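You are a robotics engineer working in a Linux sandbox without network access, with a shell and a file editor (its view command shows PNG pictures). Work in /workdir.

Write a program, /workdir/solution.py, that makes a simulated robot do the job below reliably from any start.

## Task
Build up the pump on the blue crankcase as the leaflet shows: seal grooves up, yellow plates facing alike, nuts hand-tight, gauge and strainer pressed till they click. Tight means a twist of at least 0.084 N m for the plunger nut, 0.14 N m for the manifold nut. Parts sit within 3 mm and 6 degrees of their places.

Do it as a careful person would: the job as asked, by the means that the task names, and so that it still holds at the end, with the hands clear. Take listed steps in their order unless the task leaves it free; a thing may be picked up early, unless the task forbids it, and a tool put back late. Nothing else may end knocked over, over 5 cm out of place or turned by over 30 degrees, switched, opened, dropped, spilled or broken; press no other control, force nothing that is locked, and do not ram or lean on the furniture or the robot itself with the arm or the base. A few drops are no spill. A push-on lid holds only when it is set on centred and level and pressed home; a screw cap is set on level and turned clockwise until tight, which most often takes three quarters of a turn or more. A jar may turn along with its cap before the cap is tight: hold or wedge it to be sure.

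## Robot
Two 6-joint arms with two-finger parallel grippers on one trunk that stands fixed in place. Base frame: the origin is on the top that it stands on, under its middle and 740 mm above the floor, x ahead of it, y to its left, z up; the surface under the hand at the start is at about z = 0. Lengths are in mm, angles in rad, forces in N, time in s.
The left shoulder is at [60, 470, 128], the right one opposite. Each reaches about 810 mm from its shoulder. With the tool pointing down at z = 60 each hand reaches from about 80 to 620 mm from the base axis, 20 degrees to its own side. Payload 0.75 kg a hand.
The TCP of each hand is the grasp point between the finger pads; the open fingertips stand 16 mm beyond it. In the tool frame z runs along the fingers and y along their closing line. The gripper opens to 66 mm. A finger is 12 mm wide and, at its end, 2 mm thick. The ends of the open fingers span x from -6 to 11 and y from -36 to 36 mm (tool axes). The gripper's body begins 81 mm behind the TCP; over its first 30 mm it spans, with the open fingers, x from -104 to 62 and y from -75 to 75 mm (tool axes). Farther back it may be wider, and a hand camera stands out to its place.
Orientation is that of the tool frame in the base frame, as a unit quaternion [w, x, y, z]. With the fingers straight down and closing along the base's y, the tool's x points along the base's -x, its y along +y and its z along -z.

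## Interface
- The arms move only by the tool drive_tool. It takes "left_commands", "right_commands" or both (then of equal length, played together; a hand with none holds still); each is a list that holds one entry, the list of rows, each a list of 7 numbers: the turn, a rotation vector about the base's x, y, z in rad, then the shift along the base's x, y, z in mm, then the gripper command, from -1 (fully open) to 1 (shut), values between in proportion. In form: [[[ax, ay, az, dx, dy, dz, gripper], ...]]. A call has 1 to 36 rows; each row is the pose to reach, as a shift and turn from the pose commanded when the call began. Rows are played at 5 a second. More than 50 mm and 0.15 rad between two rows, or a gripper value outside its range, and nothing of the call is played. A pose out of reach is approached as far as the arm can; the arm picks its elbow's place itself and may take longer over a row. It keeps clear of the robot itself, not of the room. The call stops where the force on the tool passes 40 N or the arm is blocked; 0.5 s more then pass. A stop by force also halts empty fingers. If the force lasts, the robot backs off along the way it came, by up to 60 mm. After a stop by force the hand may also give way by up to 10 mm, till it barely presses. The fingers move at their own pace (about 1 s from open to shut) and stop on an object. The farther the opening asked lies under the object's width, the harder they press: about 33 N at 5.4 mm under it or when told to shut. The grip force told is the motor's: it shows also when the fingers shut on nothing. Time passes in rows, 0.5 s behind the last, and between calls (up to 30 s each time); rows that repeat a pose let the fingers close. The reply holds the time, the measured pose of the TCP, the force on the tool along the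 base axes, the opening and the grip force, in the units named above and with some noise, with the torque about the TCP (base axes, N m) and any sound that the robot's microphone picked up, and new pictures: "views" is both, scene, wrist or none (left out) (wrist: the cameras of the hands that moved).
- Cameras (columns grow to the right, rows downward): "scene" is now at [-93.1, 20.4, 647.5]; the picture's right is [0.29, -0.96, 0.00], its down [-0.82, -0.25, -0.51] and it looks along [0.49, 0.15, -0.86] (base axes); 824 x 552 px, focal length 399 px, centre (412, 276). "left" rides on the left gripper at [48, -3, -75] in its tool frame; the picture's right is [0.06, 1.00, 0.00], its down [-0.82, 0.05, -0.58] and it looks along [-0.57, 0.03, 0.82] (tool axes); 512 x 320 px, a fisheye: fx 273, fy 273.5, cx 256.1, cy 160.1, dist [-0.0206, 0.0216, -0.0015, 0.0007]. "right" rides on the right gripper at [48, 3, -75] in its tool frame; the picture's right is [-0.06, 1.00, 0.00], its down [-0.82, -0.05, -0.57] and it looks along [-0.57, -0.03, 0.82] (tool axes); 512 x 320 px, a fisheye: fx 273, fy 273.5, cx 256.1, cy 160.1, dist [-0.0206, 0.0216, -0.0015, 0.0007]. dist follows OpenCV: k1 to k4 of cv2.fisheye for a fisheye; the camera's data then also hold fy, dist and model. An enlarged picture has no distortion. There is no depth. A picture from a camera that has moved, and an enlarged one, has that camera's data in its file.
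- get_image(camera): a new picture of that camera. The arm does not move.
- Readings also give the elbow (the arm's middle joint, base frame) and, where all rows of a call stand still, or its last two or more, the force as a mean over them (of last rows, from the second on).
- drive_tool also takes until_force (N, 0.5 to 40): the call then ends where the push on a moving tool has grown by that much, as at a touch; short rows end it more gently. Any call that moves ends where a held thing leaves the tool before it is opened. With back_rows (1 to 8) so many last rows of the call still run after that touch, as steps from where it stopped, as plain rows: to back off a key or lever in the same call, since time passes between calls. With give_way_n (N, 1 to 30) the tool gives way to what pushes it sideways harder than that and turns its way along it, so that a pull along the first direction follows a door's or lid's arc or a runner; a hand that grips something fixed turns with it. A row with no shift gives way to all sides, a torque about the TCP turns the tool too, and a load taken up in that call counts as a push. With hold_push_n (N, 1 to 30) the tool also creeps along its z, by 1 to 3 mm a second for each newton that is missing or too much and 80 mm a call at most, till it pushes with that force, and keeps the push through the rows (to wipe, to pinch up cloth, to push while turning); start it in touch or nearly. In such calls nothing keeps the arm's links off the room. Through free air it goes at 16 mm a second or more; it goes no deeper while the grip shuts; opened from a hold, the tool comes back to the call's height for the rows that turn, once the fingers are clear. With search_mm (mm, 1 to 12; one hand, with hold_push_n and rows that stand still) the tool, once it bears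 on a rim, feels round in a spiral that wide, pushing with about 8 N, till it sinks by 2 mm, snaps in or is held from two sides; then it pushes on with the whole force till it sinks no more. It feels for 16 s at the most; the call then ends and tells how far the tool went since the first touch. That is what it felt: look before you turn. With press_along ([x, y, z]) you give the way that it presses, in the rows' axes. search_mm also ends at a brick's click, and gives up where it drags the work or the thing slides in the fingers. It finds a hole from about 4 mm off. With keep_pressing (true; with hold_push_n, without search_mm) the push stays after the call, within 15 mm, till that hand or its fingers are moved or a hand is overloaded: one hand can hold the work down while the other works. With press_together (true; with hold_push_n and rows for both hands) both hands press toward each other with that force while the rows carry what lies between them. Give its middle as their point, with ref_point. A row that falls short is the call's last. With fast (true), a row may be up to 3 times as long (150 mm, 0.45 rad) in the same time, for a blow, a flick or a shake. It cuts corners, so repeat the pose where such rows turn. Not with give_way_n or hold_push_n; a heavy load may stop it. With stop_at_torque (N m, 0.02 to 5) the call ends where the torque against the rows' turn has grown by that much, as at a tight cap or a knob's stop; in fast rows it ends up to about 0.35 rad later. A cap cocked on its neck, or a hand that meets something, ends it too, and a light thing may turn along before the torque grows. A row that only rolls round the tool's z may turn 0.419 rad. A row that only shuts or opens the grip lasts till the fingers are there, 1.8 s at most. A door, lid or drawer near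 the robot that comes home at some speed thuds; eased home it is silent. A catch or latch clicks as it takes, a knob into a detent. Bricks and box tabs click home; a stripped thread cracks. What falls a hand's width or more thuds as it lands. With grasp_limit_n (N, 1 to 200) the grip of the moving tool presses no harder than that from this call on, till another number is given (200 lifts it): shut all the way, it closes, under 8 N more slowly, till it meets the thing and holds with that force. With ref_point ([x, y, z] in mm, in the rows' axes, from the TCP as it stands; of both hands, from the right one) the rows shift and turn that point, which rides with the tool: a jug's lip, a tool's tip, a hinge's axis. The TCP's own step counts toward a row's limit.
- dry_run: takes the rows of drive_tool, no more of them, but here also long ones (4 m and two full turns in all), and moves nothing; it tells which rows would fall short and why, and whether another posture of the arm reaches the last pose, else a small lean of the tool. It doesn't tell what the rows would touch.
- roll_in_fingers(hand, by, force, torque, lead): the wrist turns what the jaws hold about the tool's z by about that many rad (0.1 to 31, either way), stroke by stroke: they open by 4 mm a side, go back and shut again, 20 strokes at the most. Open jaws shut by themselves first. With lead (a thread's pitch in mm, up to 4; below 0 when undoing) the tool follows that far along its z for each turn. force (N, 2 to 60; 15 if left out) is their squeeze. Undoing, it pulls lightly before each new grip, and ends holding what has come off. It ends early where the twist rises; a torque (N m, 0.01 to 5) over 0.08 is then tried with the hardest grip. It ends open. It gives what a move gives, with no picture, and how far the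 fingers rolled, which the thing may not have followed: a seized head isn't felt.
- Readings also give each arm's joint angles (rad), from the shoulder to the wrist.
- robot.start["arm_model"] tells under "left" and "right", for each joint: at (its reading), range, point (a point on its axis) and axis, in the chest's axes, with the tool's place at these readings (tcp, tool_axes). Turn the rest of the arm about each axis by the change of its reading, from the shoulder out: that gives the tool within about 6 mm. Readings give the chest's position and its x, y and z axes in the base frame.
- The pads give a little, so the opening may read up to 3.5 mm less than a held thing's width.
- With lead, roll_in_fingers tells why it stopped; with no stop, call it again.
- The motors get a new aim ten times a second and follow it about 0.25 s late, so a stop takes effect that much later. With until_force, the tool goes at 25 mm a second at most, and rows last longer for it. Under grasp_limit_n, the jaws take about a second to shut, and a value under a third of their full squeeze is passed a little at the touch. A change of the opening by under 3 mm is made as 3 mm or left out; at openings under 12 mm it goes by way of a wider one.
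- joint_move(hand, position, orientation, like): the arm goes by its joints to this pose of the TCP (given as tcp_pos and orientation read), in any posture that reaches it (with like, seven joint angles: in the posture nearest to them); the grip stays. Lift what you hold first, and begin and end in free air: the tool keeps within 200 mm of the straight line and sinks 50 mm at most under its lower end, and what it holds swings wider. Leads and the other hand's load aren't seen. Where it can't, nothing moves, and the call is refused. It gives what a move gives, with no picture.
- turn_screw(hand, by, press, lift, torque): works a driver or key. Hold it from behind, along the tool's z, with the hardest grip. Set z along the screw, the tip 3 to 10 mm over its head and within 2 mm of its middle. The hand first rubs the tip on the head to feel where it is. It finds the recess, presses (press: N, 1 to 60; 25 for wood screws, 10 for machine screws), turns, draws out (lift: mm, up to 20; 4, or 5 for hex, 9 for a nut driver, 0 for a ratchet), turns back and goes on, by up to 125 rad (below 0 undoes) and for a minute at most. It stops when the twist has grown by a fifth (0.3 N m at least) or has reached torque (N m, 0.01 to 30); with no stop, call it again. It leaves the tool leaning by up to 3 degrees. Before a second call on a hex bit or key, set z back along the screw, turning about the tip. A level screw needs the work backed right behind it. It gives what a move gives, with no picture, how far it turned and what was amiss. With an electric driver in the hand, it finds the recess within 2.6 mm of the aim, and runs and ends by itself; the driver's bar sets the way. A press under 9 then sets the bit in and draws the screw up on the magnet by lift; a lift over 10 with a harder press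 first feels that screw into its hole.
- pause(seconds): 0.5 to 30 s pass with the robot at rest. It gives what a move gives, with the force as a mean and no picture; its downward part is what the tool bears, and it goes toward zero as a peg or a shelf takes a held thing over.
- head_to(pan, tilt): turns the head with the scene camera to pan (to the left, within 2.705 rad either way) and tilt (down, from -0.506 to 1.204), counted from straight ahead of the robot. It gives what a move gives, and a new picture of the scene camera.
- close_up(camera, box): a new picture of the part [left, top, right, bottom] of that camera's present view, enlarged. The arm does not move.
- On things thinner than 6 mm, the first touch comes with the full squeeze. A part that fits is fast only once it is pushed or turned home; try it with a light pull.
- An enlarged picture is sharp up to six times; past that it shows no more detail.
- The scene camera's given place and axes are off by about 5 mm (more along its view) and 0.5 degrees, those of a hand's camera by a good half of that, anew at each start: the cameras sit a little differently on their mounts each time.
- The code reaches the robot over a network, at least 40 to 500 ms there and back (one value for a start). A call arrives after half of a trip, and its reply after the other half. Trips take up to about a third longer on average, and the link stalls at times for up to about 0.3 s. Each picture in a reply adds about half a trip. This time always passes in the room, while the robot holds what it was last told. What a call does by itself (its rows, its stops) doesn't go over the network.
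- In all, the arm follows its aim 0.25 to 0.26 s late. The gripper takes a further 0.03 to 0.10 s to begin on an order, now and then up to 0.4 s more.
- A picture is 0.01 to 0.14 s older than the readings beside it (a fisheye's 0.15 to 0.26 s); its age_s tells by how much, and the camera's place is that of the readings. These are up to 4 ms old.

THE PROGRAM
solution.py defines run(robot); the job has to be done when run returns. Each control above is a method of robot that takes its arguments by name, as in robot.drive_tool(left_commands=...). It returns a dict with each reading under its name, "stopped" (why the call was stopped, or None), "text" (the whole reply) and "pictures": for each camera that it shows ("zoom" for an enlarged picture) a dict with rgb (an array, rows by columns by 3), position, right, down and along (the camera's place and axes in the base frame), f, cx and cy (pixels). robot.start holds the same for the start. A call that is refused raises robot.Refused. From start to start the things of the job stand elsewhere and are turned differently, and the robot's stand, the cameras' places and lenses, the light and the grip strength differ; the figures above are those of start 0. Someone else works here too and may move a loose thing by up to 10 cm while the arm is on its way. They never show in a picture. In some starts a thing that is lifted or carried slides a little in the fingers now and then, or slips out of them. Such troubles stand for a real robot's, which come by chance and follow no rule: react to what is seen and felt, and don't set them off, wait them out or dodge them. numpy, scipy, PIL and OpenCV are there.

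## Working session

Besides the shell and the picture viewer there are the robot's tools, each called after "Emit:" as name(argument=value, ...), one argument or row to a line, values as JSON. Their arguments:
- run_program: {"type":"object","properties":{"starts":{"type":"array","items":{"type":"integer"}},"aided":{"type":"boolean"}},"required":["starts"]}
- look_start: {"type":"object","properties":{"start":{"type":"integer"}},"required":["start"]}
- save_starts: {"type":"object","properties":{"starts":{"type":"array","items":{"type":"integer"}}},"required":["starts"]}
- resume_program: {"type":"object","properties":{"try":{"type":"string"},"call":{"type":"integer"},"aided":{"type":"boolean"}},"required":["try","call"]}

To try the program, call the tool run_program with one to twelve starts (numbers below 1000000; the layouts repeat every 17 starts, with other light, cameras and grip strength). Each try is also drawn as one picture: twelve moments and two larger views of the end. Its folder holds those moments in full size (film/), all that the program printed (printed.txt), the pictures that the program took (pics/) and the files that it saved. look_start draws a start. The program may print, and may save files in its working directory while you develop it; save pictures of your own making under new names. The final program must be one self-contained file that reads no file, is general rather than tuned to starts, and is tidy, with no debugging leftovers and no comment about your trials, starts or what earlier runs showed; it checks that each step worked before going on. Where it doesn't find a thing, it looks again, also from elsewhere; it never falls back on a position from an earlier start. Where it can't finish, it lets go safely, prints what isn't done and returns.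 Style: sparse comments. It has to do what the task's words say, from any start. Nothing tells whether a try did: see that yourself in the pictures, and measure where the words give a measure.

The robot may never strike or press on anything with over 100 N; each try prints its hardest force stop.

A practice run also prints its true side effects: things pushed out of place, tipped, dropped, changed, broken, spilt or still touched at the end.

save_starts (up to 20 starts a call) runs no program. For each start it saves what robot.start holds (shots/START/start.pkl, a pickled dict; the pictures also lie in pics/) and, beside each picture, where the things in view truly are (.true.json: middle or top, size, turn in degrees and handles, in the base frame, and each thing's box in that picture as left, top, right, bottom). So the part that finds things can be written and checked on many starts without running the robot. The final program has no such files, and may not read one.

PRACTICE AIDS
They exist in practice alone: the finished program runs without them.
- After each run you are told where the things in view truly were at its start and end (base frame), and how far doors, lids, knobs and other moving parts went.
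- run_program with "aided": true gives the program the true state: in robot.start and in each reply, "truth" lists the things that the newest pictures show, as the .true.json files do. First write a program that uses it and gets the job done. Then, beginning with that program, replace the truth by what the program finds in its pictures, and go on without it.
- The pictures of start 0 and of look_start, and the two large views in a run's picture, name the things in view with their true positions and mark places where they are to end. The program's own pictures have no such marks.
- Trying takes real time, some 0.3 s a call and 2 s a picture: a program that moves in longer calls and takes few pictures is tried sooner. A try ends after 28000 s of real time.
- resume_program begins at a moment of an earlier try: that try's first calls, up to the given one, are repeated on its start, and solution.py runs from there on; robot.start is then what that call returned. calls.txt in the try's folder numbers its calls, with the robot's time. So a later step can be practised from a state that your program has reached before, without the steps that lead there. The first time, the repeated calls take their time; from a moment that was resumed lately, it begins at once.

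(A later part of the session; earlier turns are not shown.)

```bash
cd /workdir; cat dev/p5_job.py
```

```text
# ---------------------------------------------------------------- getting about

# Tool yaw from the arm's bearing, pitch and roll of the views that calibrate an arm.
CALIBRATION_VIEWS = ((0, 0.1, 0), (1.5, 0, 0), (2.6, -0.2, 0), (0.7, 0.3, 0.3), (-0.7, 0.3, -0.3), (-1.5, 0, 0),
                     (0, -0.25, 0), (0, 0.5, 0))
FREE_SIGHT = unit(vec(-0.25, 0, 1))   # in the tool's axes, the middle of what the fingers leave of the picture


def ways_across(start, goal):
    """Lists of poses from above the start to above the goal: level ways from low to high, then detours at random."""
    def at(T, height):
        return shifted(T, (height - T[2, 3]) * UP)

    for height in np.r_[np.arange(max(start[2, 3], goal[2, 3]), 320, 20), 320]:
        yield [at(start, height), at(goal, height)]
    random = np.random.default_rng(0)
    for _ in range(250):
        ends = [at(T, random.uniform(T[2, 3], max(T[2, 3], 280))) for T in (start, goal)]
        yield [ends[0], *(shifted(T, random.normal(0, 80, 3) * (1, 1, 0)) for T in ends if random.random() < 0.7), ends[1]]


class Workshop:
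    """Moves the arms about the bench, clear of what stands on it."""

    def __init__(self, robot):
        self.link = Link(robot)
        self.arms = self.link.arms
        self.bench = Bench(self.link)
        self.strangers = self.fixtures = None   # what is no part of the job: as last seen, and as at first
        self.parts, self.filled, self.empty = [], [], list(SEATS)
        self.missed = []       # parts that a close look did not bear out
        self.dropped = set()   # kinds of which one has left the hand
        self.calibrated, self.parked = set(), set()

    def pump_shape(self):
        shape = crankcase_shape()
        for seat in self.filled:
            shape.join(seat.kind.shape, (0, seat.y, seat.z), edges=seat.kind is MANIFOLD)
        return shape

    def things(self, without=None):
        origin = np.mean([arm.errors[16:] * (1, 1, 0) for arm in self.arms], axis=0)
        without = without and (without.instead or without)
        loose = [(part.kind.shape, part.pose) for part in self.parts if part is not without]
        return [(robot_shape(), frame(origin)), (self.pump_shape(), self.bench.pump)] + loose

    def relief(self, without=None):
        return self.strangers.plus(self.things(without))

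    def remap(self):
        for arm in self.arms:
            self.park(arm)
        self.strangers = self.bench.map_strangers(self.things())
        keep("wide", self.bench.wide, pump=self.bench.pump, heights=np.uint8(self.strangers.heights)[::1], parts=[(p.kind.name, p.pose, p.merit) for p in self.parts], errors=[a.errors for a in self.arms], filled=[SEATS.index(s) for s in self.filled])  #DBG

    def spare(self, arm, relief, poses, width, load, least):
        """The clearance to spare on the way through these poses, or any value under least. Its ends need less."""
        spare = np.inf
        for q in [arm.joints(poses[0])] + [q for leg in zip(poses, poses[1:]) for q in arm.path(*leg, 20)]:
            T = arm.tool(q)
            from_end = min(norm(T[:2, 3] - end[:2, 3]) for end in (poses[0], poses[-1]))
            reachable = np.all(q > JOINT_LOW - 0.02) and np.all(q < JOINT_HIGH + 0.02)
            room = relief.room(arm, T, width, min(14, 3 + from_end / 2), load) if reachable else -100
            spare = min(spare, room - min(15, 2 + from_end / 4))
            if spare < least:
                break
        return spare

    def route(self, arm, goal, width, load):
        """Up, across and down, by the first way that clears everything, or else by the best one."""
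        relief, start = self.relief(), arm.tool()
        best, most = None, -10
        n = 0  #DBG
        for poses in ways_across(start, goal):
            n += 1  #DBG
            poses = [arm.leant(T, 0.0) for T in poses]
            spare = -np.inf if any(T is None for T in poses) else self.spare(arm, relief, poses, width, load, most)
            if spare > most:
                best, most = poses, spare
            if spare >= 0:
                break
        if most < 0 or len(poses) > 2: say("  tight route", most, n)  #DBG
        if best is None:
            raise Trouble("there is no clear way for the arm")
        return [T for T in best if min(norm(T[:3, 3] - end[:3, 3]) for end in (start, goal)) > 1] + [goal]

    def travel(self, arm, goal, width=None, load=None):
        for other in self.arms:
            if other is not arm:
                self.park(other)
        self.parked.discard(arm)
        arm.move(*self.route(arm, goal, max(arm.width, width or 0), load), rest=2)
        if width is not None and abs(arm.width - width) > 2.5:
            arm.jaws(width)

    def park(self, arm):
        if arm not in self.parked:
            goal = frame(arm.shoulder + (200, 0, 172), facing(0))
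            arm.move(*(self.route(arm, goal, arm.width, None) if self.strangers else [goal]))
            self.parked.add(arm)

    def calibrate(self, arm):
        middle = carry(self.bench.pump, (0, 0, DECK))
        way, good = arm.bearing(middle), 0
        for yaw, pitch, roll in CALIBRATION_VIEWS:
            for lean in np.arange(0, 1.2, 0.1):
                R = turn(-lean * rot_z(way)[:, 1]) @ facing(way + yaw, pitch, roll)
                sight = R @ FREE_SIGHT
                T = frame(middle - 200 * sight - R @ arm.mount[:3, 3], R)
                T = shifted(T, -sight * max(0, (200 if good else 240) - T[2, 3]) / max(0.3, -sight[2]))
                if arm.reaches(T, 0.06):
                    self.travel(arm, T, WIDEST)
                    view = arm.look(middle, 125)
                    arm.learn_mount(view)
                    good += self.sight_pump(arm, view) is not None
                    break
        say("calibrated", arm.name, good, arm.errors[16:], self.link.reply["time"])  #DBG
        if good < 4:
            raise Trouble(f"the {arm.name} hand's camera did not find the crankcase")
        self.calibrated.add(arm)

    def sight_pump(self, arm, view, learn=True):
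        """Finds the pump in a hand's picture, learns from it, and tells where it stands for that arm."""
        view.pose, view.tool = arm.camera(view.q), arm.tool(view.q)
        arm.mask_fingers(view)
        shape, known = self.pump_shape(), arm in self.calibrated
        fit = view.fit(shape, self.bench.pump, (2, 2, 2, 0.01, 0.01, 0.01), reaches=(10, 6, 4, 3, 2))
        if fit.share < 0.75 or not known:
            turns = (0, 0.04, -0.04, 0.08, -0.08, 0.12, -0.12)
            fit = view.locate(shape, self.bench.pump, 8 if known else 50, (10, 10, 10, 0.1, 0.1, 0.1), turns, 0.8)
        keep("pump", view, fit=fit.pose, share=fit.share, arm=arm.name, width=arm.width, filled=[SEATS.index(s) for s in self.filled])  #DBG
        if known: say("  pump", nudge_of(inv(self.bench.pump) @ fit.pose) * (1, 1, 1, 57, 57, 57), fit.share, fit.count)  #DBG
        if fit.share < 0.7 or fit.count < 30:
            return None
        seen = inv(view.pose) @ fit.pose
        if learn:
            arm.learn(lambda errors: inv(arm.camera(view.q, errors)) @ self.bench.pump, seen, fit.information,
                      (0.3, 0.3, 0.3, 0.003, 0.003, 0.003))
        return arm.camera(view.q) @ seen


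# ---------------------------------------------------------------- searching

LIKELY, SURE = 0.5, 0.62   # merits of a find


def crowds(part, other):
    x, y, _ = carry(inv(other.pose), part.middle)
    return (abs(x) < 26 and abs(y) < 92) if other.kind is MANIFOLD else norm((part.middle - other.middle)[:2]) < 19


class Finder(Workshop):
    """Keeps the list of loose parts."""

    def lacking(self, kind, merit=SURE):
        return sum(seat.kind is kind for seat in self.empty) - sum(part.kind is kind and part.merit > merit for part in self.parts)

    def misses(self, part):
        return sum(other.kind is part.kind and crowds(part, other) for other in self.missed)

    def in_area(self, point):
        return -60 < point[0] < 640 and abs(point[1] - self.bench.pump[1, 3]) < 500

    def note(self, view, kinds, tumbled):
        """Adds what the picture shows of these kinds, and keeps the likeliest parts."""
        for corners in solids(self.pump_shape(), self.bench.pump):
            view.cover(corners, 1)
        tints, found = view.tints(), self.parts
        for kind in kinds:
            usual = int(kind is not STRAINER)
            for posture in (usual,) if not tumbled or kind is MANIFOLD else (1, 0, -1) if kind in PLUGS else (1, 0):
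                for part in spot_parts(view, kind, tints, posture, self.in_area):
                    on_fixture = kind in self.dropped and self.fixtures.clearance(part.middle[None] * (1, 1, 0) + 5 * UP) < 0
                    part.merit -= 0.08 * (posture != usual) + 0.08 * self.misses(part) + 0.3 * on_fixture
                    found.append(part)
        self.parts = []
        for part in sorted(found, key=lambda part: (part.kind is not MANIFOLD, -part.merit)):
            if part.merit > LIKELY and self.lacking(part.kind, 0) > 0 and not any(crowds(part, other) for other in self.parts):
                self.parts.append(part)
        keep("note", view, parts=[(p.kind.name, p.pose, p.merit) for p in self.parts])  #DBG

    def scan(self, kinds, near, tumbled=False):
        """Looks the table over with the head's camera, till no part of these kinds lacks."""
        tiles = [vec(x, self.bench.pump[1, 3] + y, 0) for x in (90, 270, 480) for y in (-310, 0, 310)]
        for tile in sorted(tiles, key=lambda tile: norm(tile - near)):
            kinds = [kind for kind in kinds if self.lacking(kind) > 0]
            if kinds:
                self.note(self.bench.zoom(tile, 1.9), kinds, tumbled)

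    def hiding_places(self):
        """Spots behind the tall things, as the head sees them."""
        tall = [part.middle for part in self.parts if part.kind.height > 40]
        places = [spot + 45 * unit((spot - self.bench.wide.eye) * (1, 1, 0)) for spot in tall]
        return [place * (1, 1, 0) for place in [self.bench.pump[:3, 3] + (95, y, 0) for y in (60, -60)] + places]

    def peek(self, places, kinds, tumbled=False):
        """Looks at these places from above with a hand's camera, till no part of these kinds lacks."""
        leans = sorted(itertools.product(np.arange(0, 0.9, 0.1), np.arange(-0.6, 0.7, 0.2)),
                       key=lambda lean: lean[0] + 2 * abs(lean[1]))
        for place in places:
            kinds = [kind for kind in kinds if self.lacking(kind) > 0]
            if not kinds:
                return
            arm, relief = min(self.arms, key=lambda arm: norm(arm.shoulder - place)), self.relief()
            for (side, ahead), yaw in itertools.product(leans, (0, 1.5, -1.5)):
                sight = rot_x(side * arm.sign) @ rot_y(-ahead) @ -UP
                R = turn_onto(-UP, sight) @ facing(arm.bearing(place) + yaw, 0.25)
                T = frame(place - 290 * sight - R @ arm.mount[:3, 3], R)
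                if arm.reaches(T, 0.05) and relief.room(arm, T, WIDEST, 15) > 12:
                    self.travel(arm, T, WIDEST)
                    view = arm.look(place, 115)
                    arm.mask_fingers(view)
                    self.note(view, kinds, tumbled)
                    break

    def survey(self):
        """Finds the crankcase, learns how the arms truly stand, and finds the parts."""
        if self.bench.pump is None:
            for arm in self.arms:
                self.park(arm)
            self.bench.find_crankcase()
        self.scan(KINDS, self.bench.pump[:3, 3])
        self.remap()
        for arm in self.arms:
            if arm not in self.calibrated:
                self.calibrate(arm)
        self.peek(self.hiding_places(), KINDS)
        self.remap()
        self.fixtures = self.strangers
        say("SURVEY", self.bench.pump[:3, 3], yaw_of(self.bench.pump), [(p.kind.name, *p.middle[:2].round().tolist(), round(p.merit, 2)) for p in self.parts], "lacking", [(k.name, self.lacking(k, 0)) for k in KINDS if self.lacking(k, 0)], self.link.reply["time"])  #DBG

    def search(self, kind, near):
        """Looks everywhere for the parts of this kind that lack, however they lie."""
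        for arm in self.arms:
            self.park(arm)
        self.scan([kind], near, True)
        places = sorted(self.hiding_places() + [near], key=lambda place: norm(place - near))
        self.peek(places, [kind], True)
        if self.lacking(kind, 0) > 0:
            grid = [vec(x, self.bench.pump[1, 3] + y, 0) for x in (110, 290, 470) for y in range(-360, 361, 180)]
            self.peek(sorted(grid, key=lambda place: norm(place - near)), [kind], True)
        self.remap()
        say("SEARCH", near, [(p.kind.name, *p.middle[:2].round().tolist(), p.posture, round(p.merit, 2)) for p in self.parts if p.kind is kind], "lacking", self.lacking(kind, 0), self.link.reply["time"])  #DBG
```

```bash
cd /workdir; cat dev/p6_handle.py
```

```text
# ---------------------------------------------------------------- planning a carry

GAP = 5.5          # between each open finger and the part
PAD_MIDDLE = 3.3   # along the tool's x
# The leans of the grips that serve to set a part down, by its posture before and after.
TABLE_LEANS = {(1, 1): (0, 0.2, -0.2, 0.4, -0.4, -0.6, 0.6, 0.8, -0.8),
               (0, 0): (-1.57, 1.57, -1.3, 1.85, -1.85, 1.3, -1.0, 2.15),
               (0, 1): (-0.7, -0.64, -0.76, -0.9), (1, 0): (-0.8, -0.65, -0.95), (-1, 0): (-2.3, -2.24, -2.38)}


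def lowest_tip(T, width):
    return min(carry(T, finger_corners(width, side, FINGER[:1]))[:, 2].min() for side in (-1, 1))


def top_of(kind, pose):
    return carry(pose, kind.hull)[:, 2].max()


def resting(kind, spot, posture):
    """The poses in which a part can rest on a spot of the table."""
    return spun(frame(spot * (1, 1, 0)), SPINS) if posture else [kind.rested(spot, on_side(heading)) for heading in SPINS]


class Plan:
    """A carry: the arm, its pose in the part's frame, and the part's poses before and after."""

    def __init__(self, part, arm, grip, lean, source, target, merit):
        self.part, self.kind, self.arm, self.grip, self.lean = part, part.kind, arm, grip, lean
        self.source, self.target, self.merit = source, target, merit
        self.seat = None
        self.held = None   # while the part is held: its pose in the tool's frame
        self.rest = None   # once the part is on its rod or in its hole: its pose
        self.clicked, self.twists = False, []

    @property
    def goal(self):
        return self.target @ inv(self.held)

    @property
    def high(self):
        return self.rest[2, 3] - self.target[2, 3]


class Planner(Finder):
    """Chooses arms, grips and places."""

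    boldness = 0.0   # how much of the clearance may be missing

    def rate(self, arm, T, relief, width, rise, floor=0.0):
        """How good a pose is to work at, coming from rise above it. A stretched arm works badly."""
        above = shifted(T, rise * UP)
        margin = arm.margin(T) if T[2, 2] < -0.3 else 0
        margin = min(margin, arm.margin(above) + 0.03) if margin > 0 else 0
        if margin < 0.05 - 0.003 * self.boldness or arm.joints(above)[2] < 0.76 - 0.02 * self.boldness:
            return -np.inf
        q, room = arm.joints(T), relief.room(arm, T, width, floor=floor)
        strain = np.maximum(0, vec(1.3 - q[2], abs(q[5]) - 2.2, abs(q[3]) - 1.2, 0.14 - margin)) @ (10, 3, 3, 40)
        return min(room, 6) + 0.2 * np.clip(room, 0, 14) - strain if room > -self.boldness else -np.inf

    def opening(self, kind):
        return min(WIDEST, kind.width + 2 * GAP - min(4, self.boldness))

    def grips(self, part, leans):
        """The tool's poses in the part's frame, each with its lean and its cost. A wide part on its side may be taken aslant."""
        kind, up = part.kind, part.pose[2, :3]
        hold = kind.hold if part.posture else kind.middle
        for lean in leans:
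            if part.posture:
                spins = [(spin, 0) for spin in ((-np.pi / 2, np.pi / 2) if kind is MANIFOLD else (0,))]
            else:
                spins = [(np.pi * (lean > 0) + roll, abs(roll)) for roll in (0, 0.35, -0.35)[:1 + 2 * (kind.width > 20)]]
            for spin, roll in spins:
                grip = frame(hold * UP, facing(spin, lean)) @ frame(-vec(PAD_MIDDLE, 0, TIP - 3))
                if not roll:
                    grip = shifted(grip, up * max(0, 2.2 - lowest_tip(part.level_pose() @ grip, kind.width)))
                yield grip, lean, 9 * abs(abs(lean) - abs(leans[0])) + 20 * roll

    def best_source(self, arm, part, grip, relief, near=None):
        """The best of the poses that the part may be taken to have. A nut turns a little as the fingers close."""
        kind, rated = part.kind, []
        spins = SPINS if part.posture and kind is not MANIFOLD else SPINS[:1]
        for spin, pose in zip(spins, spun(part.level_pose(), spins)):
            askew = abs(wrap(spin, np.pi / 3)) * (kind.flats == 6)
            if askew < 0.3:
                T = pose @ grip
                merit = self.rate(arm, T, relief, self.opening(kind), 45) - 12 * askew
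                rated.append((merit - (0 if near is None else 2 * np.abs(arm.joints(T) - near).max()), pose))
        return max(rated, key=lambda pair: pair[0])

    def plan(self, part, targets, leans, rise, floor=0.0):
        """The best way to take the part to one of these poses, or None."""
        relief, best = self.relief(part), None
        for grip, lean, awkward in self.grips(part, leans):
            for arm in self.arms:
                cost = awkward + 20 * max(0, SURE + 0.1 - part.merit)
                cost += sum(2 + 3 * (other == lean) for by, other in part.failed if by is arm)
                if best and best.merit > 16.5 - cost:
                    continue
                merit, source = self.best_source(arm, part, grip, relief)
                if merit > -np.inf:
                    merits = [self.rate(arm, target @ grip, relief, part.kind.width + 9, rise, floor) for target in targets]
                    merit += max(merits) - cost
                    if merit > (best.merit if best else -np.inf):
                        best = Plan(part, arm, grip, lean, source, targets[np.argmax(merits)], merit)
        return best

    def plan_to_seat(self, part, seat):
        kind = part.kind
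        if part.posture < 0 or kind.flats and not part.posture:
            return None
        leans = [lean for lean in (0, 0.2, -0.2, 0.4, -0.4, -0.6, 0.6, -0.8) if abs(lean) <= kind.lean]
        targets = spun(self.bench.pump @ seat.pose, [0] if kind is MANIFOLD else SPINS)
        plan = self.plan(part, targets, leans if part.posture else (-0.9, -0.75, -1.05, -1.2), seat.way + 12, seat.floor)
        if plan:
            plan.seat = seat
        return plan

    def can_grip(self, part, leans, relief):
        return any(self.best_source(arm, part, grip, relief)[0] > -np.inf for grip, *_ in self.grips(part, leans) for arm in self.arms)

    def can_go_on(self, part, seat, relief):
        if part.posture or part.kind in PLUGS:
            return self.plan_to_seat(part, seat) is not None
        return self.can_grip(part, TABLE_LEANS[0, 1][:1], relief)

    def plan_to_table(self, part, seat, posture):
        """A carry to a free spot from which the part, resting in this posture, can go on toward its seat."""
        kind, relief, leans, tried = part.kind, self.relief(part), TABLE_LEANS[part.posture, posture], []
        if not self.can_grip(part, leans, relief):
            return None
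        spots = [vec(x, y, 1) for x in range(120, 461, 15) for y in range(-240, 241, 15)]
        for spot in sorted(spots, key=lambda spot: np.hypot(spot[0] - 165, 0.5 * spot[1])):
            if len(tried) == 14 or any(norm(spot - other) < 40 for other in tried) or relief.clearance(spot[None]) < 30:
                continue
            targets = [pose for pose in resting(kind, spot, posture) if relief.clearance(carry(pose, kind.hull) * (1, 1, 0)) > 20]
            tried += [spot] * bool(targets)
            if kind is MANIFOLD or not posture:
                targets = [pose for pose in targets[::2] if self.can_go_on(Part(kind, pose, instead=part), seat, relief)]
            elif targets and not self.can_go_on(Part(kind, targets[0], instead=part), seat, relief):
                continue
            plan = self.plan(part, targets, leans, 45) if targets else None
            if plan:
                return plan
        return None

    def next_carry(self, parts, seats):
        """To a seat if that can be, else to a better spot. A part that is upside down is first laid on its side."""
        best = None
        for seat, part in itertools.product(seats, parts):
            plan = self.plan_to_seat(part, seat)
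            if plan and (best is None or plan.merit > best.merit):
                best = plan
            if best and best.merit > 11:
                break
        for part in parts:
            lying_serves = part.kind is STRAINER or part.kind is GAUGE and not part.posture
            for posture in (0,) if part.posture < 0 or lying_serves else (1,) if part.posture else (1, 0):
                best = best or self.plan_to_table(part, seats[0], posture)
        return best

    def choose(self, kind):
        parts = sorted((part for part in self.parts if part.kind is kind), key=lambda part: len(part.failed))
        for self.boldness in (0, 3, 7, 12):
            best = self.next_carry(parts, [seat for seat in self.empty if seat.kind is kind])
            if best:
                say("PLAN", kind.name, best.part.middle, "->", best.seat.y if best.seat else best.target[:3, 3], best.arm.name, "lean", best.lean, "merit", best.merit, "bold", self.boldness, "t", self.link.reply["time"], clock())  #DBG
                return best
        raise Trouble(f"no {kind.name} can be gripped" if parts else f"no {kind.name} was found")


# ---------------------------------------------------------------- handling

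# Leeways of a pose: level, in height, in tilt and in yaw.
ROUGH, NEAT, EXACT = vec(1.8, 3, 0.035, 0.05), vec(1.2, 0.8, 0.03, 0.04), vec(0.7, 1.5, 0.022, 0.05)


def measure(view, part, radius):
    """The fit of a part that rests on the table within radius of where it is thought to be."""
    kind, pose = part.kind, part.level_pose()
    if part.posture:
        turns = {0: (0,), 2: (0, 0.04, -0.04), 6: (0, 0.26, -0.26, 0.52)}[kind.flats]
    else:
        pose, turns = pose @ frame(R=kind.flat_down), (0, 0.1, -0.1, 0.2, -0.2)
    fit = view.locate(kind.shape, pose, radius, table_spread(pose, 2), turns, 0.8, UP)
    if fit.share > 0.8:
        return fit
    sight = unit(part.middle - view.eye)
    shifts = [vec(x, y, 0) for x in (-3, 0, 3) for y in (-3, 0, 3)] + [far * sight for far in (-4, 4)]
    starts = [frame(T[:3, 3] + shift, rot_z(angle) @ T[:3, :3]) for T in (pose, fit.pose) for shift in shifts for angle in turns[:3]]
    return max(fit, view.best_fit(kind.shape, starts, table_spread(pose, 2)), key=lambda fit: fit.count)


def right_end(view, kind, fit):
    """The fit of a ring, turned end for end if need be. A seal's face has a dark groove, a housing's foot a bevelled bore."""
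    other = measure(view, Part(kind, fit.pose @ frame(kind.height * UP, rot_x(np.pi))), 6)
    near, far = (fit, other) if carry(inv(fit.pose), view.eye)[2] > 0 else (other, fit)
    if other.share < 0.33 or other.count < 25:
        return fit
    if kind is HOUSING:
        bevel = view.fit(Shape().ring(9.4, kind.height), near.pose, (0.1, 0.1, 0.1, 0.001, 0.001, 0.001), reaches=(2,))
        say("  bevel", bevel.share)  #DBG
        return far if bevel.share > 0.45 else fit
    circles = [carry(near.pose, Shape().ring(r, kind.height).points) for r in np.linspace(*GROOVES[kind], 9)]
    shades = np.median(pick_up(view.image, view.project(circles)).mean(2), axis=1)
    say("  shades", (100 * shades).round())  #DBG
    return near if shades.max() > 1.3 * shades.min() else far


def identify(view, part, fit, radius):
    """Tries every other way in which the part may rest, and returns the true one's fit. Each change of mind takes more."""
    kind, spot = part.kind, Part(part.kind, fit.pose).middle

    def worth(fit):
        return fit.merit / (1 + (kind.afloat(fit.pose) / 4.5) ** 2)

    poses = kind.standing(spot, 1) + kind.standing(spot, -1) + kind.lying(spot, SPINS)
    poses = [view.search(kind.shape, pose, radius if fit.share < 0.5 else 0.35 * kind.size, UP)
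             for pose in poses if pose[:3, 2] @ fit.pose[:3, 2] < 0.9]
    rivals = sorted((view.fit(kind.shape, pose, table_spread(pose, 2), reaches=(10, 6, 4, 3, 2)) for pose in poses), key=worth)
    rival = max((measure(view, Part(kind, rival.pose), 4) for rival in rivals[-2:]), key=worth)
    say("  rival", fit.share, fit.count, worth(fit), "->", rival.share, rival.count, worth(rival), rival.pose[:3, 2])  #DBG
    if rival.share > 0.45 and rival.count > 25 and worth(rival) > 1.2 * 1.35 ** part.reversals * worth(fit):
        fit = rival
    return right_end(view, kind, fit) if kind in (*GROOVES, HOUSING) and part.reversals < 3 else fit


class Handler(Planner):
    """Picks parts up and puts them down."""

    def see(self, arm, part, radius):
        """Measures a part on the table with the hand's camera, and which way round it lies if that is in doubt."""
        kind, enough = part.kind, max(0.33, 0.47 - 0.07 * self.misses(part))
        view = arm.look(part.middle, radius + 0.7 * kind.size)
        arm.mask_fingers(view)
        fit = measure(view, part, radius)
        keep("see", view, fit=fit.pose, share=fit.share, kind=kind.name, arm=arm.name, width=arm.width)  #DBG
        say("  see", kind.name, fit.pose[:3, 3], "moved", fit.pose[:3, 3] - part.pose[:3, 3], fit.share)  #DBG
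        if kind is not MANIFOLD and (part.posture < 1 or kind in self.dropped or fit.share < 0.5):
            fit = identify(view, part, fit, radius + 8)
            if fit.pose[:3, 2] @ part.pose[:3, 2] < 0.85 and fit.share > enough:
                part.pose, part.reversals = fit.pose, part.reversals + 1
                raise Trouble(f"the {kind.name} lies another way")
        if fit.share <= enough or fit.count < 20:
            self.parts.remove(part)
            self.missed.append(part)
            raise Trouble(f"the {kind.name} is not where it was")
        part.pose = fit.pose

    def holds(self, plan):
        return plan.held is not None and plan.arm.grip > 0.99 and -0.45 < plan.arm.width / plan.kind.width - 1 < 0.25

    def check_grip(self, plan):
        if not self.holds(plan):
            raise Trouble(f"the {plan.kind.name} is not in the hand")

    def in_hand(self, plan):
        """Measures how the part sits between the fingers."""
        self.check_grip(plan)
        arm, kind, held = plan.arm, plan.kind, plan.held
        view = arm.look(carry(arm.tool() @ held, UP * kind.height / 2), 8 + 0.6 * kind.size)
        arm.mask_fingers(view)
        shape = kind.shape.squashed(min(1, (arm.width + 0.4) / kind.width)) if kind in (OIL_SEAL, WATER_SEAL) else kind.shape
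        across = np.abs(held[1, :3])
        spread = np.r_[2 - 1.5 * across, 0.012 + 0.001 * kind.size * across]
        fit = view.best_fit(shape, [view.tool @ shifted(held, (x, 0, 0)) for x in (0, -1.5, 1.5, -3, 3, -5, 5)], spread)
        keep("held", view, fit=fit.pose, share=fit.share, kind=kind.name, arm=arm.name, width=arm.width, held=held)  #DBG
        say("  held", (inv(view.tool) @ fit.pose)[:3, 3], "change", nudge_of(inv(view.tool @ held) @ fit.pose) * (1, 1, 1, 57, 57, 57), fit.share, arm.width)  #DBG
        if fit.share > 0.35:
            plan.held = inv(view.tool) @ fit.pose

    def above(self, part, T, gap):
        return shifted(T, UP * (top_of(part.kind, part.pose) + gap - lowest_tip(T, part.kind.width)))

    def pick(self, plan):
        """Takes the part off the table."""
        part, arm, kind = plan.part, plan.arm, plan.kind
        pad = carry(inv(plan.grip), UP * kind.hold)
        self.travel(arm, self.above(part, plan.source @ plan.grip, 25), self.opening(kind))
        for radius in (22, 6):
            self.see(arm, part, radius)
            merit, plan.source = self.best_source(arm, part, plan.grip, self.relief(part), arm.q)
            if merit == -np.inf:
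                raise Trouble(f"there is no room to grip the {kind.name}")
            goal = plan.source @ plan.grip
            hover = self.above(part, goal, 7)
            if norm(arm.miss(goal, pad)[3:]) > 0.15:
                self.travel(arm, hover)
            elif radius > 6:
                arm.move(hover, pace=8, rest=2)
        arm.settle(hover, pad, ROUGH)
        arm.move(shifted(goal, UP), pace=4, rest=1)
        if not arm.settle(goal, pad, NEAT) and norm(arm.miss(goal, pad)[:3]) > 3:
            raise Trouble(f"the fingers do not get round the {kind.name}")
        held = inv(arm.tool()) @ plan.source
        plan.held = shifted(held, (0, -held[1, 3], 0))
        self.parts.remove(part)
        arm.jaws(0, 2 if kind.squeeze > 8 else 4, grasp_limit_n=kind.squeeze)
        say("  shut", arm.width, arm.reading("gripper_force"), arm.miss(goal, pad)[:3], self.link.reply["time"])  #DBG
        self.check_grip(plan)
        arm.move(self.above(part, goal, 15), pace=8)
        self.check_grip(plan)

    def bring(self, plan, by):
        """Carries the held part till it is this far from its target, and measures how it is held."""
        self.travel(plan.arm, shifted(plan.goal, by), load=carry(plan.held, plan.kind.hull))
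        self.in_hand(plan)

    def release(self, plan):
        plan.held = None
        plan.arm.jaws(min(WIDEST, plan.kind.width + 9), 2)

    def rise(self, arm, height):
        """Lifts the fingertips straight up to this height, as far as the arm can."""
        T = arm.tool()
        way = height - lowest_tip(T, arm.width)
        if way > 1:
            arm.move(arm.leant(shifted(T, way * UP), 0.0) if way > 45 else shifted(T, way * UP), pace=8, rest=2, free=False)

    def set_down(self, plan):
        """Puts the held part on the table."""
        part, arm = plan.part, plan.arm
        self.bring(plan, 25 * UP)
        foot = plan.held[:3, 3]
        arm.move(shifted(plan.goal, 5 * UP), pace=5, rest=1)
        arm.settle(shifted(plan.goal, 4 * UP), foot, vec(3, 2, 0.015, 0.05))
        arm.lower(shifted(plan.goal, -3 * UP), foot, ROUGH)
        self.check_grip(plan)
        part.pose, part.reversals = arm.tool() @ plan.held, min(1, part.reversals)
        part.pose[2, 3] = plan.target[2, 3]
        say("  down", part.pose[:3, 3], "target", plan.target[:3, 3])  #DBG
        self.parts.append(part)
        self.release(plan)
        self.rise(arm, top_of(plan.kind, part.pose) + 8)
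```

```bash
cd /workdir; cat dev/p3_arm.py
```

```text
# ---------------------------------------------------------------- arms

UPPER_ARM, ELBOW_OFFSET, FOREARM, HAND = 305.85, 0.19596, 300.0, 199.8
JOINT_LOW = vec(-3.0, -1.75, 0.5, -2.6, 0.25, -2.93)
JOINT_HIGH = vec(3.0, 1.17, 3.0, 2.6, 2.12, 2.93)
JOINT_STIFFNESS = vec(50, 135, 170, 65, 80, 17) * 1000   # N mm / rad
JOINT_STICTION = vec(5.5, 9.5, 6, 1.9, 2.3, 5) / 1000    # how far a joint trails its aim
JOINT_JITTER = vec(2.2, 2.5, 2.5, 1.2, 1.5, 2) / 1000    # the scatter that moving a joint adds
TIP = 16.0
WIDEST = 66.0
SHORT, SLIPPED, FIRM = "out of reach", "left the tool", "tight"   # why a move ends
# One finger's cross-sections from tip to root: z, x from, x to, y from, y to (y outward from its pad).
FINGER = ((16.2, -1.5, 8.5, 0, 2.5), (-17, -13.5, 15.5, 3, 17), (-31, -18, 19, 4, 22), (-48, -25, 29, 6, 27), (-67, -25, 29, 6, 27))


def grip_for(width):
    return np.clip(1 - 2 * width / WIDEST, -1, 1)


def finger_corners(width, side, sections):
    return np.array([(x, side * (width / 2 + y), z) for z, x0, x1, y0, y1 in sections for x in (x0, x1) for y in (y0, y1)])


def box_points(low, high, gap=6):
    axes = [np.linspace(a, b, int(np.ceil((b - a) / gap)) + 1) for a, b in zip(low, high)]
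    grid = np.stack(np.meshgrid(*axes), -1).reshape(-1, 3)
    return grid[((grid == low) | (grid == high)).any(1)]


def finger_points(width, gap=4):
    points = []
    for z in np.arange(TIP, -67, -gap):
        x0, x1, y0, y1 = (np.interp(-z, [-s[0] for s in FINGER], [s[k] for s in FINGER]) for k in (1, 2, 3, 4))
        points += [(x, side * (width / 2 + y), z) for side in (-1, 1) for x in np.linspace(x0, x1, 5) for y in (y0, y1)]
    return np.array(points)


# The rail, the body, the camera, the bracket opposite it, and the wrist.
HAND_POINTS = np.vstack([
    box_points((-16, -75, -95), (21, 75, -67)), box_points((-32, -40, -110), (32, 40, -67), 9),
    box_points((30, -12, -100), (63, 12, -70)), box_points((-104, -26, -135), (-32, 26, -83), 9),
    box_points((-40, -40, -230), (40, 40, -110), 20)])
# What the robot keeps away from the foot of its arm.
HAND_BODY = np.vstack([box_points((-30, -75, -95), (30, 75, -67), 30), box_points((-10, -30, -60), (10, 30, TIP), 40)])


def finger_edges(width):
    shape = Shape()
    for side in (-1, 1):
        def at(x, y, z):
            return x, side * (width / 2 + y), z
        shape.line(at(8.7, 2.93, 14.57), at(12.46, 11.01, -4), 1.0)
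        shape.line(at(7.8, -0.08, 16.18), at(-0.6, -0.1, 16.18), 0.7)
        shape.line(at(-1.6, -0.05, 15.4), at(-8.63, 1.92, -4), 1.0)
    return shape


class Arm:
    """One arm: its kinematics, their calibration by the hand camera, and moves that allow for stiction."""

    def __init__(self, link, name):
        self.link, self.name = link, name
        self.sign = -1 if name == "left" else 1
        self.shoulder = vec(60, -470 * self.sign, 128)
        s = -self.sign
        axes = np.array([[0.0594 * s, 0.9982, 0.0009 * s], [-0.8168, 0.0491 * s, -0.5748], [-0.5738, 0.0334 * s, 0.8183]])
        self.mount = picture_pose(dict(position=(47.55, -2.82 * s, -74.97), right=axes[0], down=axes[1], along=axes[2]))
        self.lens = link.robot.start["pictures"][name]
        # Joint zeros, joint flex, camera mount (shift, turn), shoulder place.
        self.errors = np.zeros(19)
        self.doubt = np.diag(np.r_[[0.025] * 6, [0.003] * 2, [0.006] * 2, [2.5] * 3, [0.005] * 3, 6, 6, 3] ** 2)
        self.grip = -1.0
        self.read()
        self.aim = self.q.copy()

    # Kinematics as the readings have them.

    def forward(self, q):
        swing = rot_z(self.sign * q[0])
        forearm = swing @ rot_y(q[1] + q[2])
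        R = forearm @ rot_z(self.sign * q[3]) @ rot_y(q[4]) @ rot_z(self.sign * q[5])
        wrist = self.shoulder + swing @ rot_y(q[1] + ELBOW_OFFSET)[:, 2] * UPPER_ARM + forearm[:, 2] * FOREARM
        return frame(wrist + R[:, 2] * HAND, R)

    def inverse(self, T):
        """Joint angles for a pose; out of reach, those of the stretched arm."""
        w = T[:3, 3] - T[:3, 2] * HAND - self.shoulder
        bend = np.arccos(np.clip((w @ w - UPPER_ARM ** 2 - FOREARM ** 2) / (2 * UPPER_ARM * FOREARM), -1, 1))
        lean = np.arctan2(np.hypot(w[0], w[1]), w[2])
        lean -= np.arctan2(FOREARM * np.sin(bend), UPPER_ARM + FOREARM * np.cos(bend))
        swing = np.arctan2(w[1], w[0])
        M = (rot_z(swing) @ rot_y(lean + bend)).T @ T[:3, :3]
        return vec(self.sign * swing, lean - ELBOW_OFFSET, bend + ELBOW_OFFSET, self.sign * np.arctan2(M[1, 2], M[0, 2]),
                   np.arccos(np.clip(M[2, 2], -1, 1)), self.sign * np.arctan2(M[2, 1], -M[2, 0]))

    def jacobian(self, q):
        T = self.forward(q)
        moved = [self.forward(q + 1e-5 * e) for e in np.eye(6)]
        return np.array([np.r_[M[:3, 3] - T[:3, 3], turn_of(M[:3, :3] @ T[:3, :3].T)] for M in moved]).T / 1e-5

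    # Kinematics with the errors found so far.

    def slip(self, q, errors):
        forearm = rot_y(q[1] + q[2])
        wrist = forearm @ rot_z(self.sign * q[3])
        moment = np.cross((wrist @ rot_y(q[4]))[:, 2], -0.9 * UP)
        elbow = moment[1] + 4.7 * np.sin(q[1] + q[2])
        load = vec(elbow + 8.2 * np.sin(q[1] + ELBOW_OFFSET), elbow, self.sign * moment @ forearm[:, 2], moment @ wrist[:, 1])
        return errors[:6] + np.r_[0, errors[6:10] * load, 0]

    def tool(self, q=None, errors=None):
        q, errors = self.q if q is None else q, self.errors if errors is None else errors
        return shifted(self.forward(q + self.slip(q, errors)), errors[16:])

    def camera(self, q=None, errors=None):
        errors = self.errors if errors is None else errors
        return self.tool(q, errors) @ shifted(self.mount, errors[10:13]) @ frame(R=turn(errors[13:16]))

    def joints(self, T):
        q = self.inverse(shifted(T, -self.errors[16:]))
        return q - self.slip(q - self.slip(q, self.errors), self.errors)

    def margin(self, T):
        """How far the pose is from the arm's limits, in rad; 100 mm from its own foot count as one."""
        q = self.joints(T)
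        body = carry(self.forward(q), HAND_BODY)
        from_foot = np.maximum(np.linalg.norm(body[:, :2] - self.shoulder[:2], axis=1) - 108, body[:, 2] - 170)
        return min((q - JOINT_LOW).min(), (JOINT_HIGH - q).min(), from_foot.min() / 100)

    def reaches(self, T, spare=0.0):
        return self.margin(T) > spare

    def learn(self, predict, seen, information, floor):
        """Kalman update from a thing's pose in the camera; predict gives that pose for a set of errors."""
        noise = np.linalg.inv(information + 1e-4 * np.eye(6)) + np.diag(np.array(floor, float) ** 2)
        errors = self.errors
        for _ in range(2):
            miss = nudge_of(inv(seen) @ predict(errors))
            H = np.array([nudge_of(inv(seen) @ predict(errors + 1e-5 * e)) - miss for e in np.eye(19)]).T / 1e-5
            gain = self.doubt @ H.T @ np.linalg.inv(H @ self.doubt @ H.T + noise)
            errors = self.errors + gain @ (H @ (errors - self.errors) - miss)
        self.errors, self.doubt = errors, self.doubt - gain @ H @ self.doubt

    # Readings.

    def reading(self, what):
        return self.link.reply[f"{self.name}_{what}"]

    def read(self):
        """Joint angles, refined by the finer reading of the tool's pose."""
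        q = np.delete(np.array(self.reading("joint angles"), float), 2)
        w, x, y, z = self.reading("orientation")
        T, weight = self.forward(q), vec(10, 10, 10, 1000, 1000, 1000)
        miss = np.r_[self.reading("tcp_pos") - T[:3, 3], turn_of(Rotation.from_quat([x, y, z, w]).as_matrix() @ T[:3, :3].T)]
        A = np.vstack([self.jacobian(q) * weight[:, None], 1000 * np.eye(6)])
        self.q = q + np.linalg.lstsq(A, np.r_[miss * weight, np.zeros(6)], rcond=None)[0]
        self.width = float(self.reading("gripper_width"))

    def look(self, point, radius):
        """An enlarged hand picture that holds the ball of this radius round the point, at up to 5 pixels to the mm."""
        x, y, z = carry(inv(self.camera()), point)
        off_axis = np.arctan2(np.hypot(x, y), z)
        u, v = vec(self.lens["cx"], self.lens["cy"]) + self.lens["f"] * off_axis * unit(vec(x, y))
        rows, columns = self.lens["rgb"].shape[:2]
        half = np.clip(self.lens["f"] * np.arctan2(radius, norm((x, y, z))) + max(0, -v), 42, 215)
        u, v = np.clip(u, half, columns - half), np.clip(v, 4, rows - 4)
        box = [int(u - half), int(v - 4), int(u + half), int(v + 4)]
        picture = self.link.ask("close_up", camera=self.name, box=box)["pictures"]["zoom"]
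        q = self.inverse(picture_pose(picture) @ inv(self.mount))
        view = View(picture, self.camera(q), min(1, 5 * norm((x, y, z)) / picture["f"]))
        view.q, view.tool = q, self.tool(q)
        return view

    def learn_mount(self, view):
        """Learns where the camera sits from the empty fingers in its picture."""
        sight, spread = unit(carry(view.tool, TIP * UP) - view.eye), (3, 3, 3, 0.004, 0.004, 0.004)
        fits = [view.locate(finger_edges(self.width), shifted(view.tool, far * sight), 11, spread) for far in (0, -4, 4, -8, 8)]
        fit = max(fits, key=lambda fit: fit.count)
        if fit.share > 0.85:
            self.learn(lambda errors: inv(self.camera(view.q, errors)) @ self.tool(view.q, errors),
                       inv(view.pose) @ fit.pose, fit.information, (0.3, 0.3, 0.3, 0.01, 0.01, 0.01))

    def mask_fingers(self, view, width=None):
        for side in (-1, 1):
            for k in range(3):
                corners = finger_corners(self.width if width is None else width, side, FINGER[k:k + 2])
                view.cover(carry(view.tool, corners), margin=int(3 + view.f / 150))

    # Motion.

    def play(self, aims, grips=None, **options):
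        """Plays joint aims as rows of drive_tool. Returns why it was stopped, if it was."""
        grips, shortfalls = [self.grip] * len(aims) if grips is None else grips, 0
        while aims and shortfalls < 8:
            start, rows = self.forward(self.aim), []
            for aim, grip in zip(aims[:36], grips):
                T = self.forward(aim)
                w = turn_of(T[:3, :3] @ start[:3, :3].T)
                rows.append([*map(float, w), *map(float, T[:3, 3] - start[:3, 3]), float(grip)])
                if norm(w) > 2.8:
                    break
            self.link.call("drive_tool", **{f"{self.name}_commands": [rows]}, views="none", **options)
            short = re.search(SHORT + r".*?row (\d+)", self.link.reply.get("text", ""))
            played = int(np.clip(int(short[1]), 1, len(rows))) if short else len(rows)
            self.aim, self.grip = aims[played - 1], grips[played - 1]
            aims, grips = aims[played:], grips[played:]
            if self.link.reply.get("stopped"):
                self.aim = self.q.copy()
                return self.link.reply["stopped"]
            if short:
                self.aim, shortfalls = self.q.copy(), shortfalls + 1
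                bridge = self.spaced(aims[:1])[:-1]
                aims, grips = bridge + aims, [self.grip] * len(bridge) + grips
        return SHORT if shortfalls else None

    def bearing(self, point):
        return float(np.arctan2(point[1] - self.shoulder[1], point[0] - self.shoulder[0]))

    def leant(self, T, spare=0.05):
        """The pose, with the hand leant toward the shoulder as far as it takes to reach it; else None."""
        axis = rot_z(self.bearing(T[:3, 3]))[:, 1]
        for lean in np.arange(0, 1.2, 0.06):
            for sign in (-1, 1):
                pose = frame(T[:3, 3], turn(sign * lean * axis) @ T[:3, :3])
                if self.reaches(pose, spare):
                    return pose
        return None

    def path(self, start, goal, pace):
        """Joint angles along an arc round the shoulder; the wrist rolls the way its joint allows."""
        first, last = self.joints(start), self.joints(goal)
        ways = [self.bearing(T[:3, 3]) for T in (start, goal)]
        a, b = (frame(R=rot_z(-way)) @ shifted(T, -self.shoulder) for way, T in zip(ways, (start, goal)))
        swing = turn_of(turn_onto(a[:3, 2], b[:3, 2]))
        count = max(norm(goal[:3, 3] - start[:3, 3]) / pace, np.abs(last - first).max() / 0.1, 1)
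        count = int(np.ceil(1.3 * count + 1 if pace > 10 else count))
        shares = np.arange(1, count + 1) / count
        path = []
        for t in shares - (pace > 10) * 0.6 * np.sin(2 * np.pi * shares) / (2 * np.pi):
            T = frame(a[:3, 3] + t * (b[:3, 3] - a[:3, 3]), turn(t * swing) @ a[:3, :3])
            T = frame(self.shoulder, rot_z(ways[0] + t * (ways[1] - ways[0]))) @ T
            leant = self.leant(T, 0.0) if self.joints(T)[2] < JOINT_LOW[2] else None
            q = self.joints(T if leant is None else leant)
            path.append(np.r_[q[:5], first[5] + t * (last[5] - first[5])])
        return path

    def spaced(self, aims):
        """Adds rows in between wherever two aims lie too far apart for one row."""
        out, last = [], self.aim
        for aim in aims:
            for count in itertools.count(int(np.abs(aim - last).max() / 0.2) + 1):
                rows = np.linspace(last, aim, count + 1)
                steps = [nudge_of(inv(self.forward(a)) @ self.forward(b)) for a, b in zip(rows, rows[1:])]
                if all(norm(step[:3]) < 46 and norm(step[3:]) < 0.138 for step in steps):
                    break
            out, last = out + list(rows[1:]), aim
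        return out

    def move(self, *goals, pace=32.0, rest=0, free=True):
        """Moves through poses. With free, nothing should be touched."""
        path, start = [], self.tool()
        for goal in goals:
            path += self.path(start, goal, pace)
            start = goal
        self.follow(path, rest, free)

    def follow(self, path, rest, free, width=None):
        """Leads each joint along the path by as much as it lags. With width, the fingers first open to that."""
        aims, way, before, last = [], np.zeros(6), self.q.copy(), self.q.copy()
        for q, ahead in zip(path, path[2:] + path[-1:] * 2):
            moving = np.abs(ahead - last) > 0.0015
            way, last = np.where(moving, np.sign(ahead - last), way), np.where(moving, q, last)
            aims.append(q + way * JOINT_STICTION)
        aims = [self.aim] * (width is not None) + self.spaced(aims) + aims[-1:] * rest
        stopped = self.play(aims, None if width is None else [grip_for(width)] * len(aims))
        if stopped and stopped != SHORT and free:
            raise Trouble(f"the {self.name} arm was {stopped}")
        if stopped and free and norm(self.miss(self.tool(path[-1]), 0 * UP)[:3]) > 20:
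            raise Trouble(f"the {self.name} arm falls short")
        if free and not stopped:
            self.learn_lag(before, way, np.abs(path[-1] - before) > 0.03)

    def learn_lag(self, before, way, slid=False):
        """Puts each joint's aim where its lag shows it to be: the true aim can't be read."""
        slid = slid | ((self.q - before) * way > 0.0012)
        error = self.q + way * JOINT_STICTION - self.aim
        trailing = self.aim + np.where(np.abs(error) > 0.006, 0.85, 0.4) * error
        stuck = np.clip(self.aim, self.q - 0.75 * JOINT_STICTION, self.q + 0.75 * JOINT_STICTION)
        self.aim = np.where(slid, trailing, stuck)

    def miss(self, goal, point):
        """The shift of a point of the tool, and the turn, that are left to the goal."""
        T = self.tool()
        return np.r_[carry(goal, point) - carry(T, point), turn_of(goal[:3, :3] @ T[:3, :3].T)]

    def lever(self, point):
        J = self.jacobian(self.q)
        J[:3] += np.cross(J[3:].T, self.tool()[:3, :3] @ point).T
        return J

    def inch(self, goal, point, leeway, free=True):
        """A small step toward the goal, by those joints that make it with the least jitter."""
        leeway = leeway * (1, 1, 0.8, 0.6, 0.6, 0.6)
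        J, miss = self.lever(point) / leeway[:, None], self.miss(goal, point) / leeway
        best, least = None, np.inf
        for chosen in list(itertools.product((0, 1), repeat=6))[1:]:
            step = np.linalg.lstsq(J * chosen, miss, rcond=None)[0] * chosen
            cost = norm(J @ step - miss) ** 2 + norm(J * chosen * JOINT_JITTER) ** 2
            if cost < least:
                best, least = step, cost
        before, way = self.q.copy(), np.sign(best)
        stopped = self.play(self.spaced([self.q + best + way * JOINT_STICTION]) + [self.q + best + way * JOINT_STICTION])
        if free and not stopped:
            self.learn_lag(before, way)
        return stopped

    def settle(self, goal, point, leeway, tries=8):
        """Inches till a point of the tool is within the leeway: level, in height, in tilt and in yaw."""
        leeway = np.repeat(leeway, (2, 1, 2, 1))
        for k in range(tries + 1):
            miss = self.miss(goal, point) / leeway
            if max(norm(miss[:2]), abs(miss[2]), norm(miss[3:5]), abs(miss[5])) < 1 + 0.12 * max(0, k - 2):
                say("    settled", k, miss * leeway * (1, 1, 1, 1e3, 1e3, 1e3))  #DBG
                return True
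            if k == tries or self.inch(goal, point, leeway):
                say("    NOT settled", k, miss * leeway * (1, 1, 1, 1e3, 1e3, 1e3))  #DBG
                return False

    def lower(self, goal, point, leeway):
        """Inches down, pushing with a few newtons at most. Returns the height left to go."""
        leeway, stalled = np.repeat(leeway, (2, 1, 2, 1)), 0
        left = -self.miss(goal, point)[2]
        while left > 0.8 and stalled < 3:
            step = min(left, 3) + 2.5 * stalled
            if self.inch(shifted(goal, (left - step) * UP), point, leeway, free=False):
                stalled = 3
            before, left = left, -self.miss(goal, point)[2]
            stalled = stalled + 1 if before - left < 0.5 else 0
            say("    lower", self.miss(goal, point)[:3], self.reading("wrist_force"))  #DBG
        return left

    def strain(self, force, point):
        """How far the aims must lead the joints for a point of the tool to push down with this force."""
        torque = self.lever(point)[2] * -force
        return torque / JOINT_STIFFNESS + np.clip(torque / JOINT_STIFFNESS, -0.5 * JOINT_STICTION, 0.5 * JOINT_STICTION)

    def press(self, force, point):
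        """Pushes down with about this force, then rests."""
        lead = self.strain(force, point)
        count = int(force / 2.5) + 1
        self.play([self.q + lead * k / count for k in range(1, count + 1)] + [self.q + lead] * 3)
        say("    press", force, self.reading("wrist_force"), self.tool()[:3, 3], self.link.clicks)  #DBG
        self.play(self.spaced([self.q.copy()]))

    def jaws(self, width, rows=1, **options):
        """Works the fingers, with the arm at rest where it is."""
        aims = self.spaced([self.q.copy()]) + [self.q.copy()] * rows
        self.play(aims, [self.grip] * (len(aims) - rows) + [grip_for(width)] * rows, **options)


class Link:
    """The robot, its latest readings, the clicks that it has heard, and its two arms."""

    def __init__(self, robot):
        self.robot, self.reply, self.clicks = robot, robot.start, 0
        self.arms = [Arm(self, "left"), Arm(self, "right")]

    def ask(self, control, **arguments):
        try:
            reply = getattr(self.robot, control)(**arguments)
        except self.robot.Refused as refusal:
            raise Trouble(f"{control} was refused: {refusal}") from refusal
        self.clicks += any(sound in reply.get("text", "") for sound in ("click", "snap"))
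        return reply

    def call(self, control, **arguments):
        self.reply = self.ask(control, **arguments)
        for arm in self.arms:
            arm.read()
```

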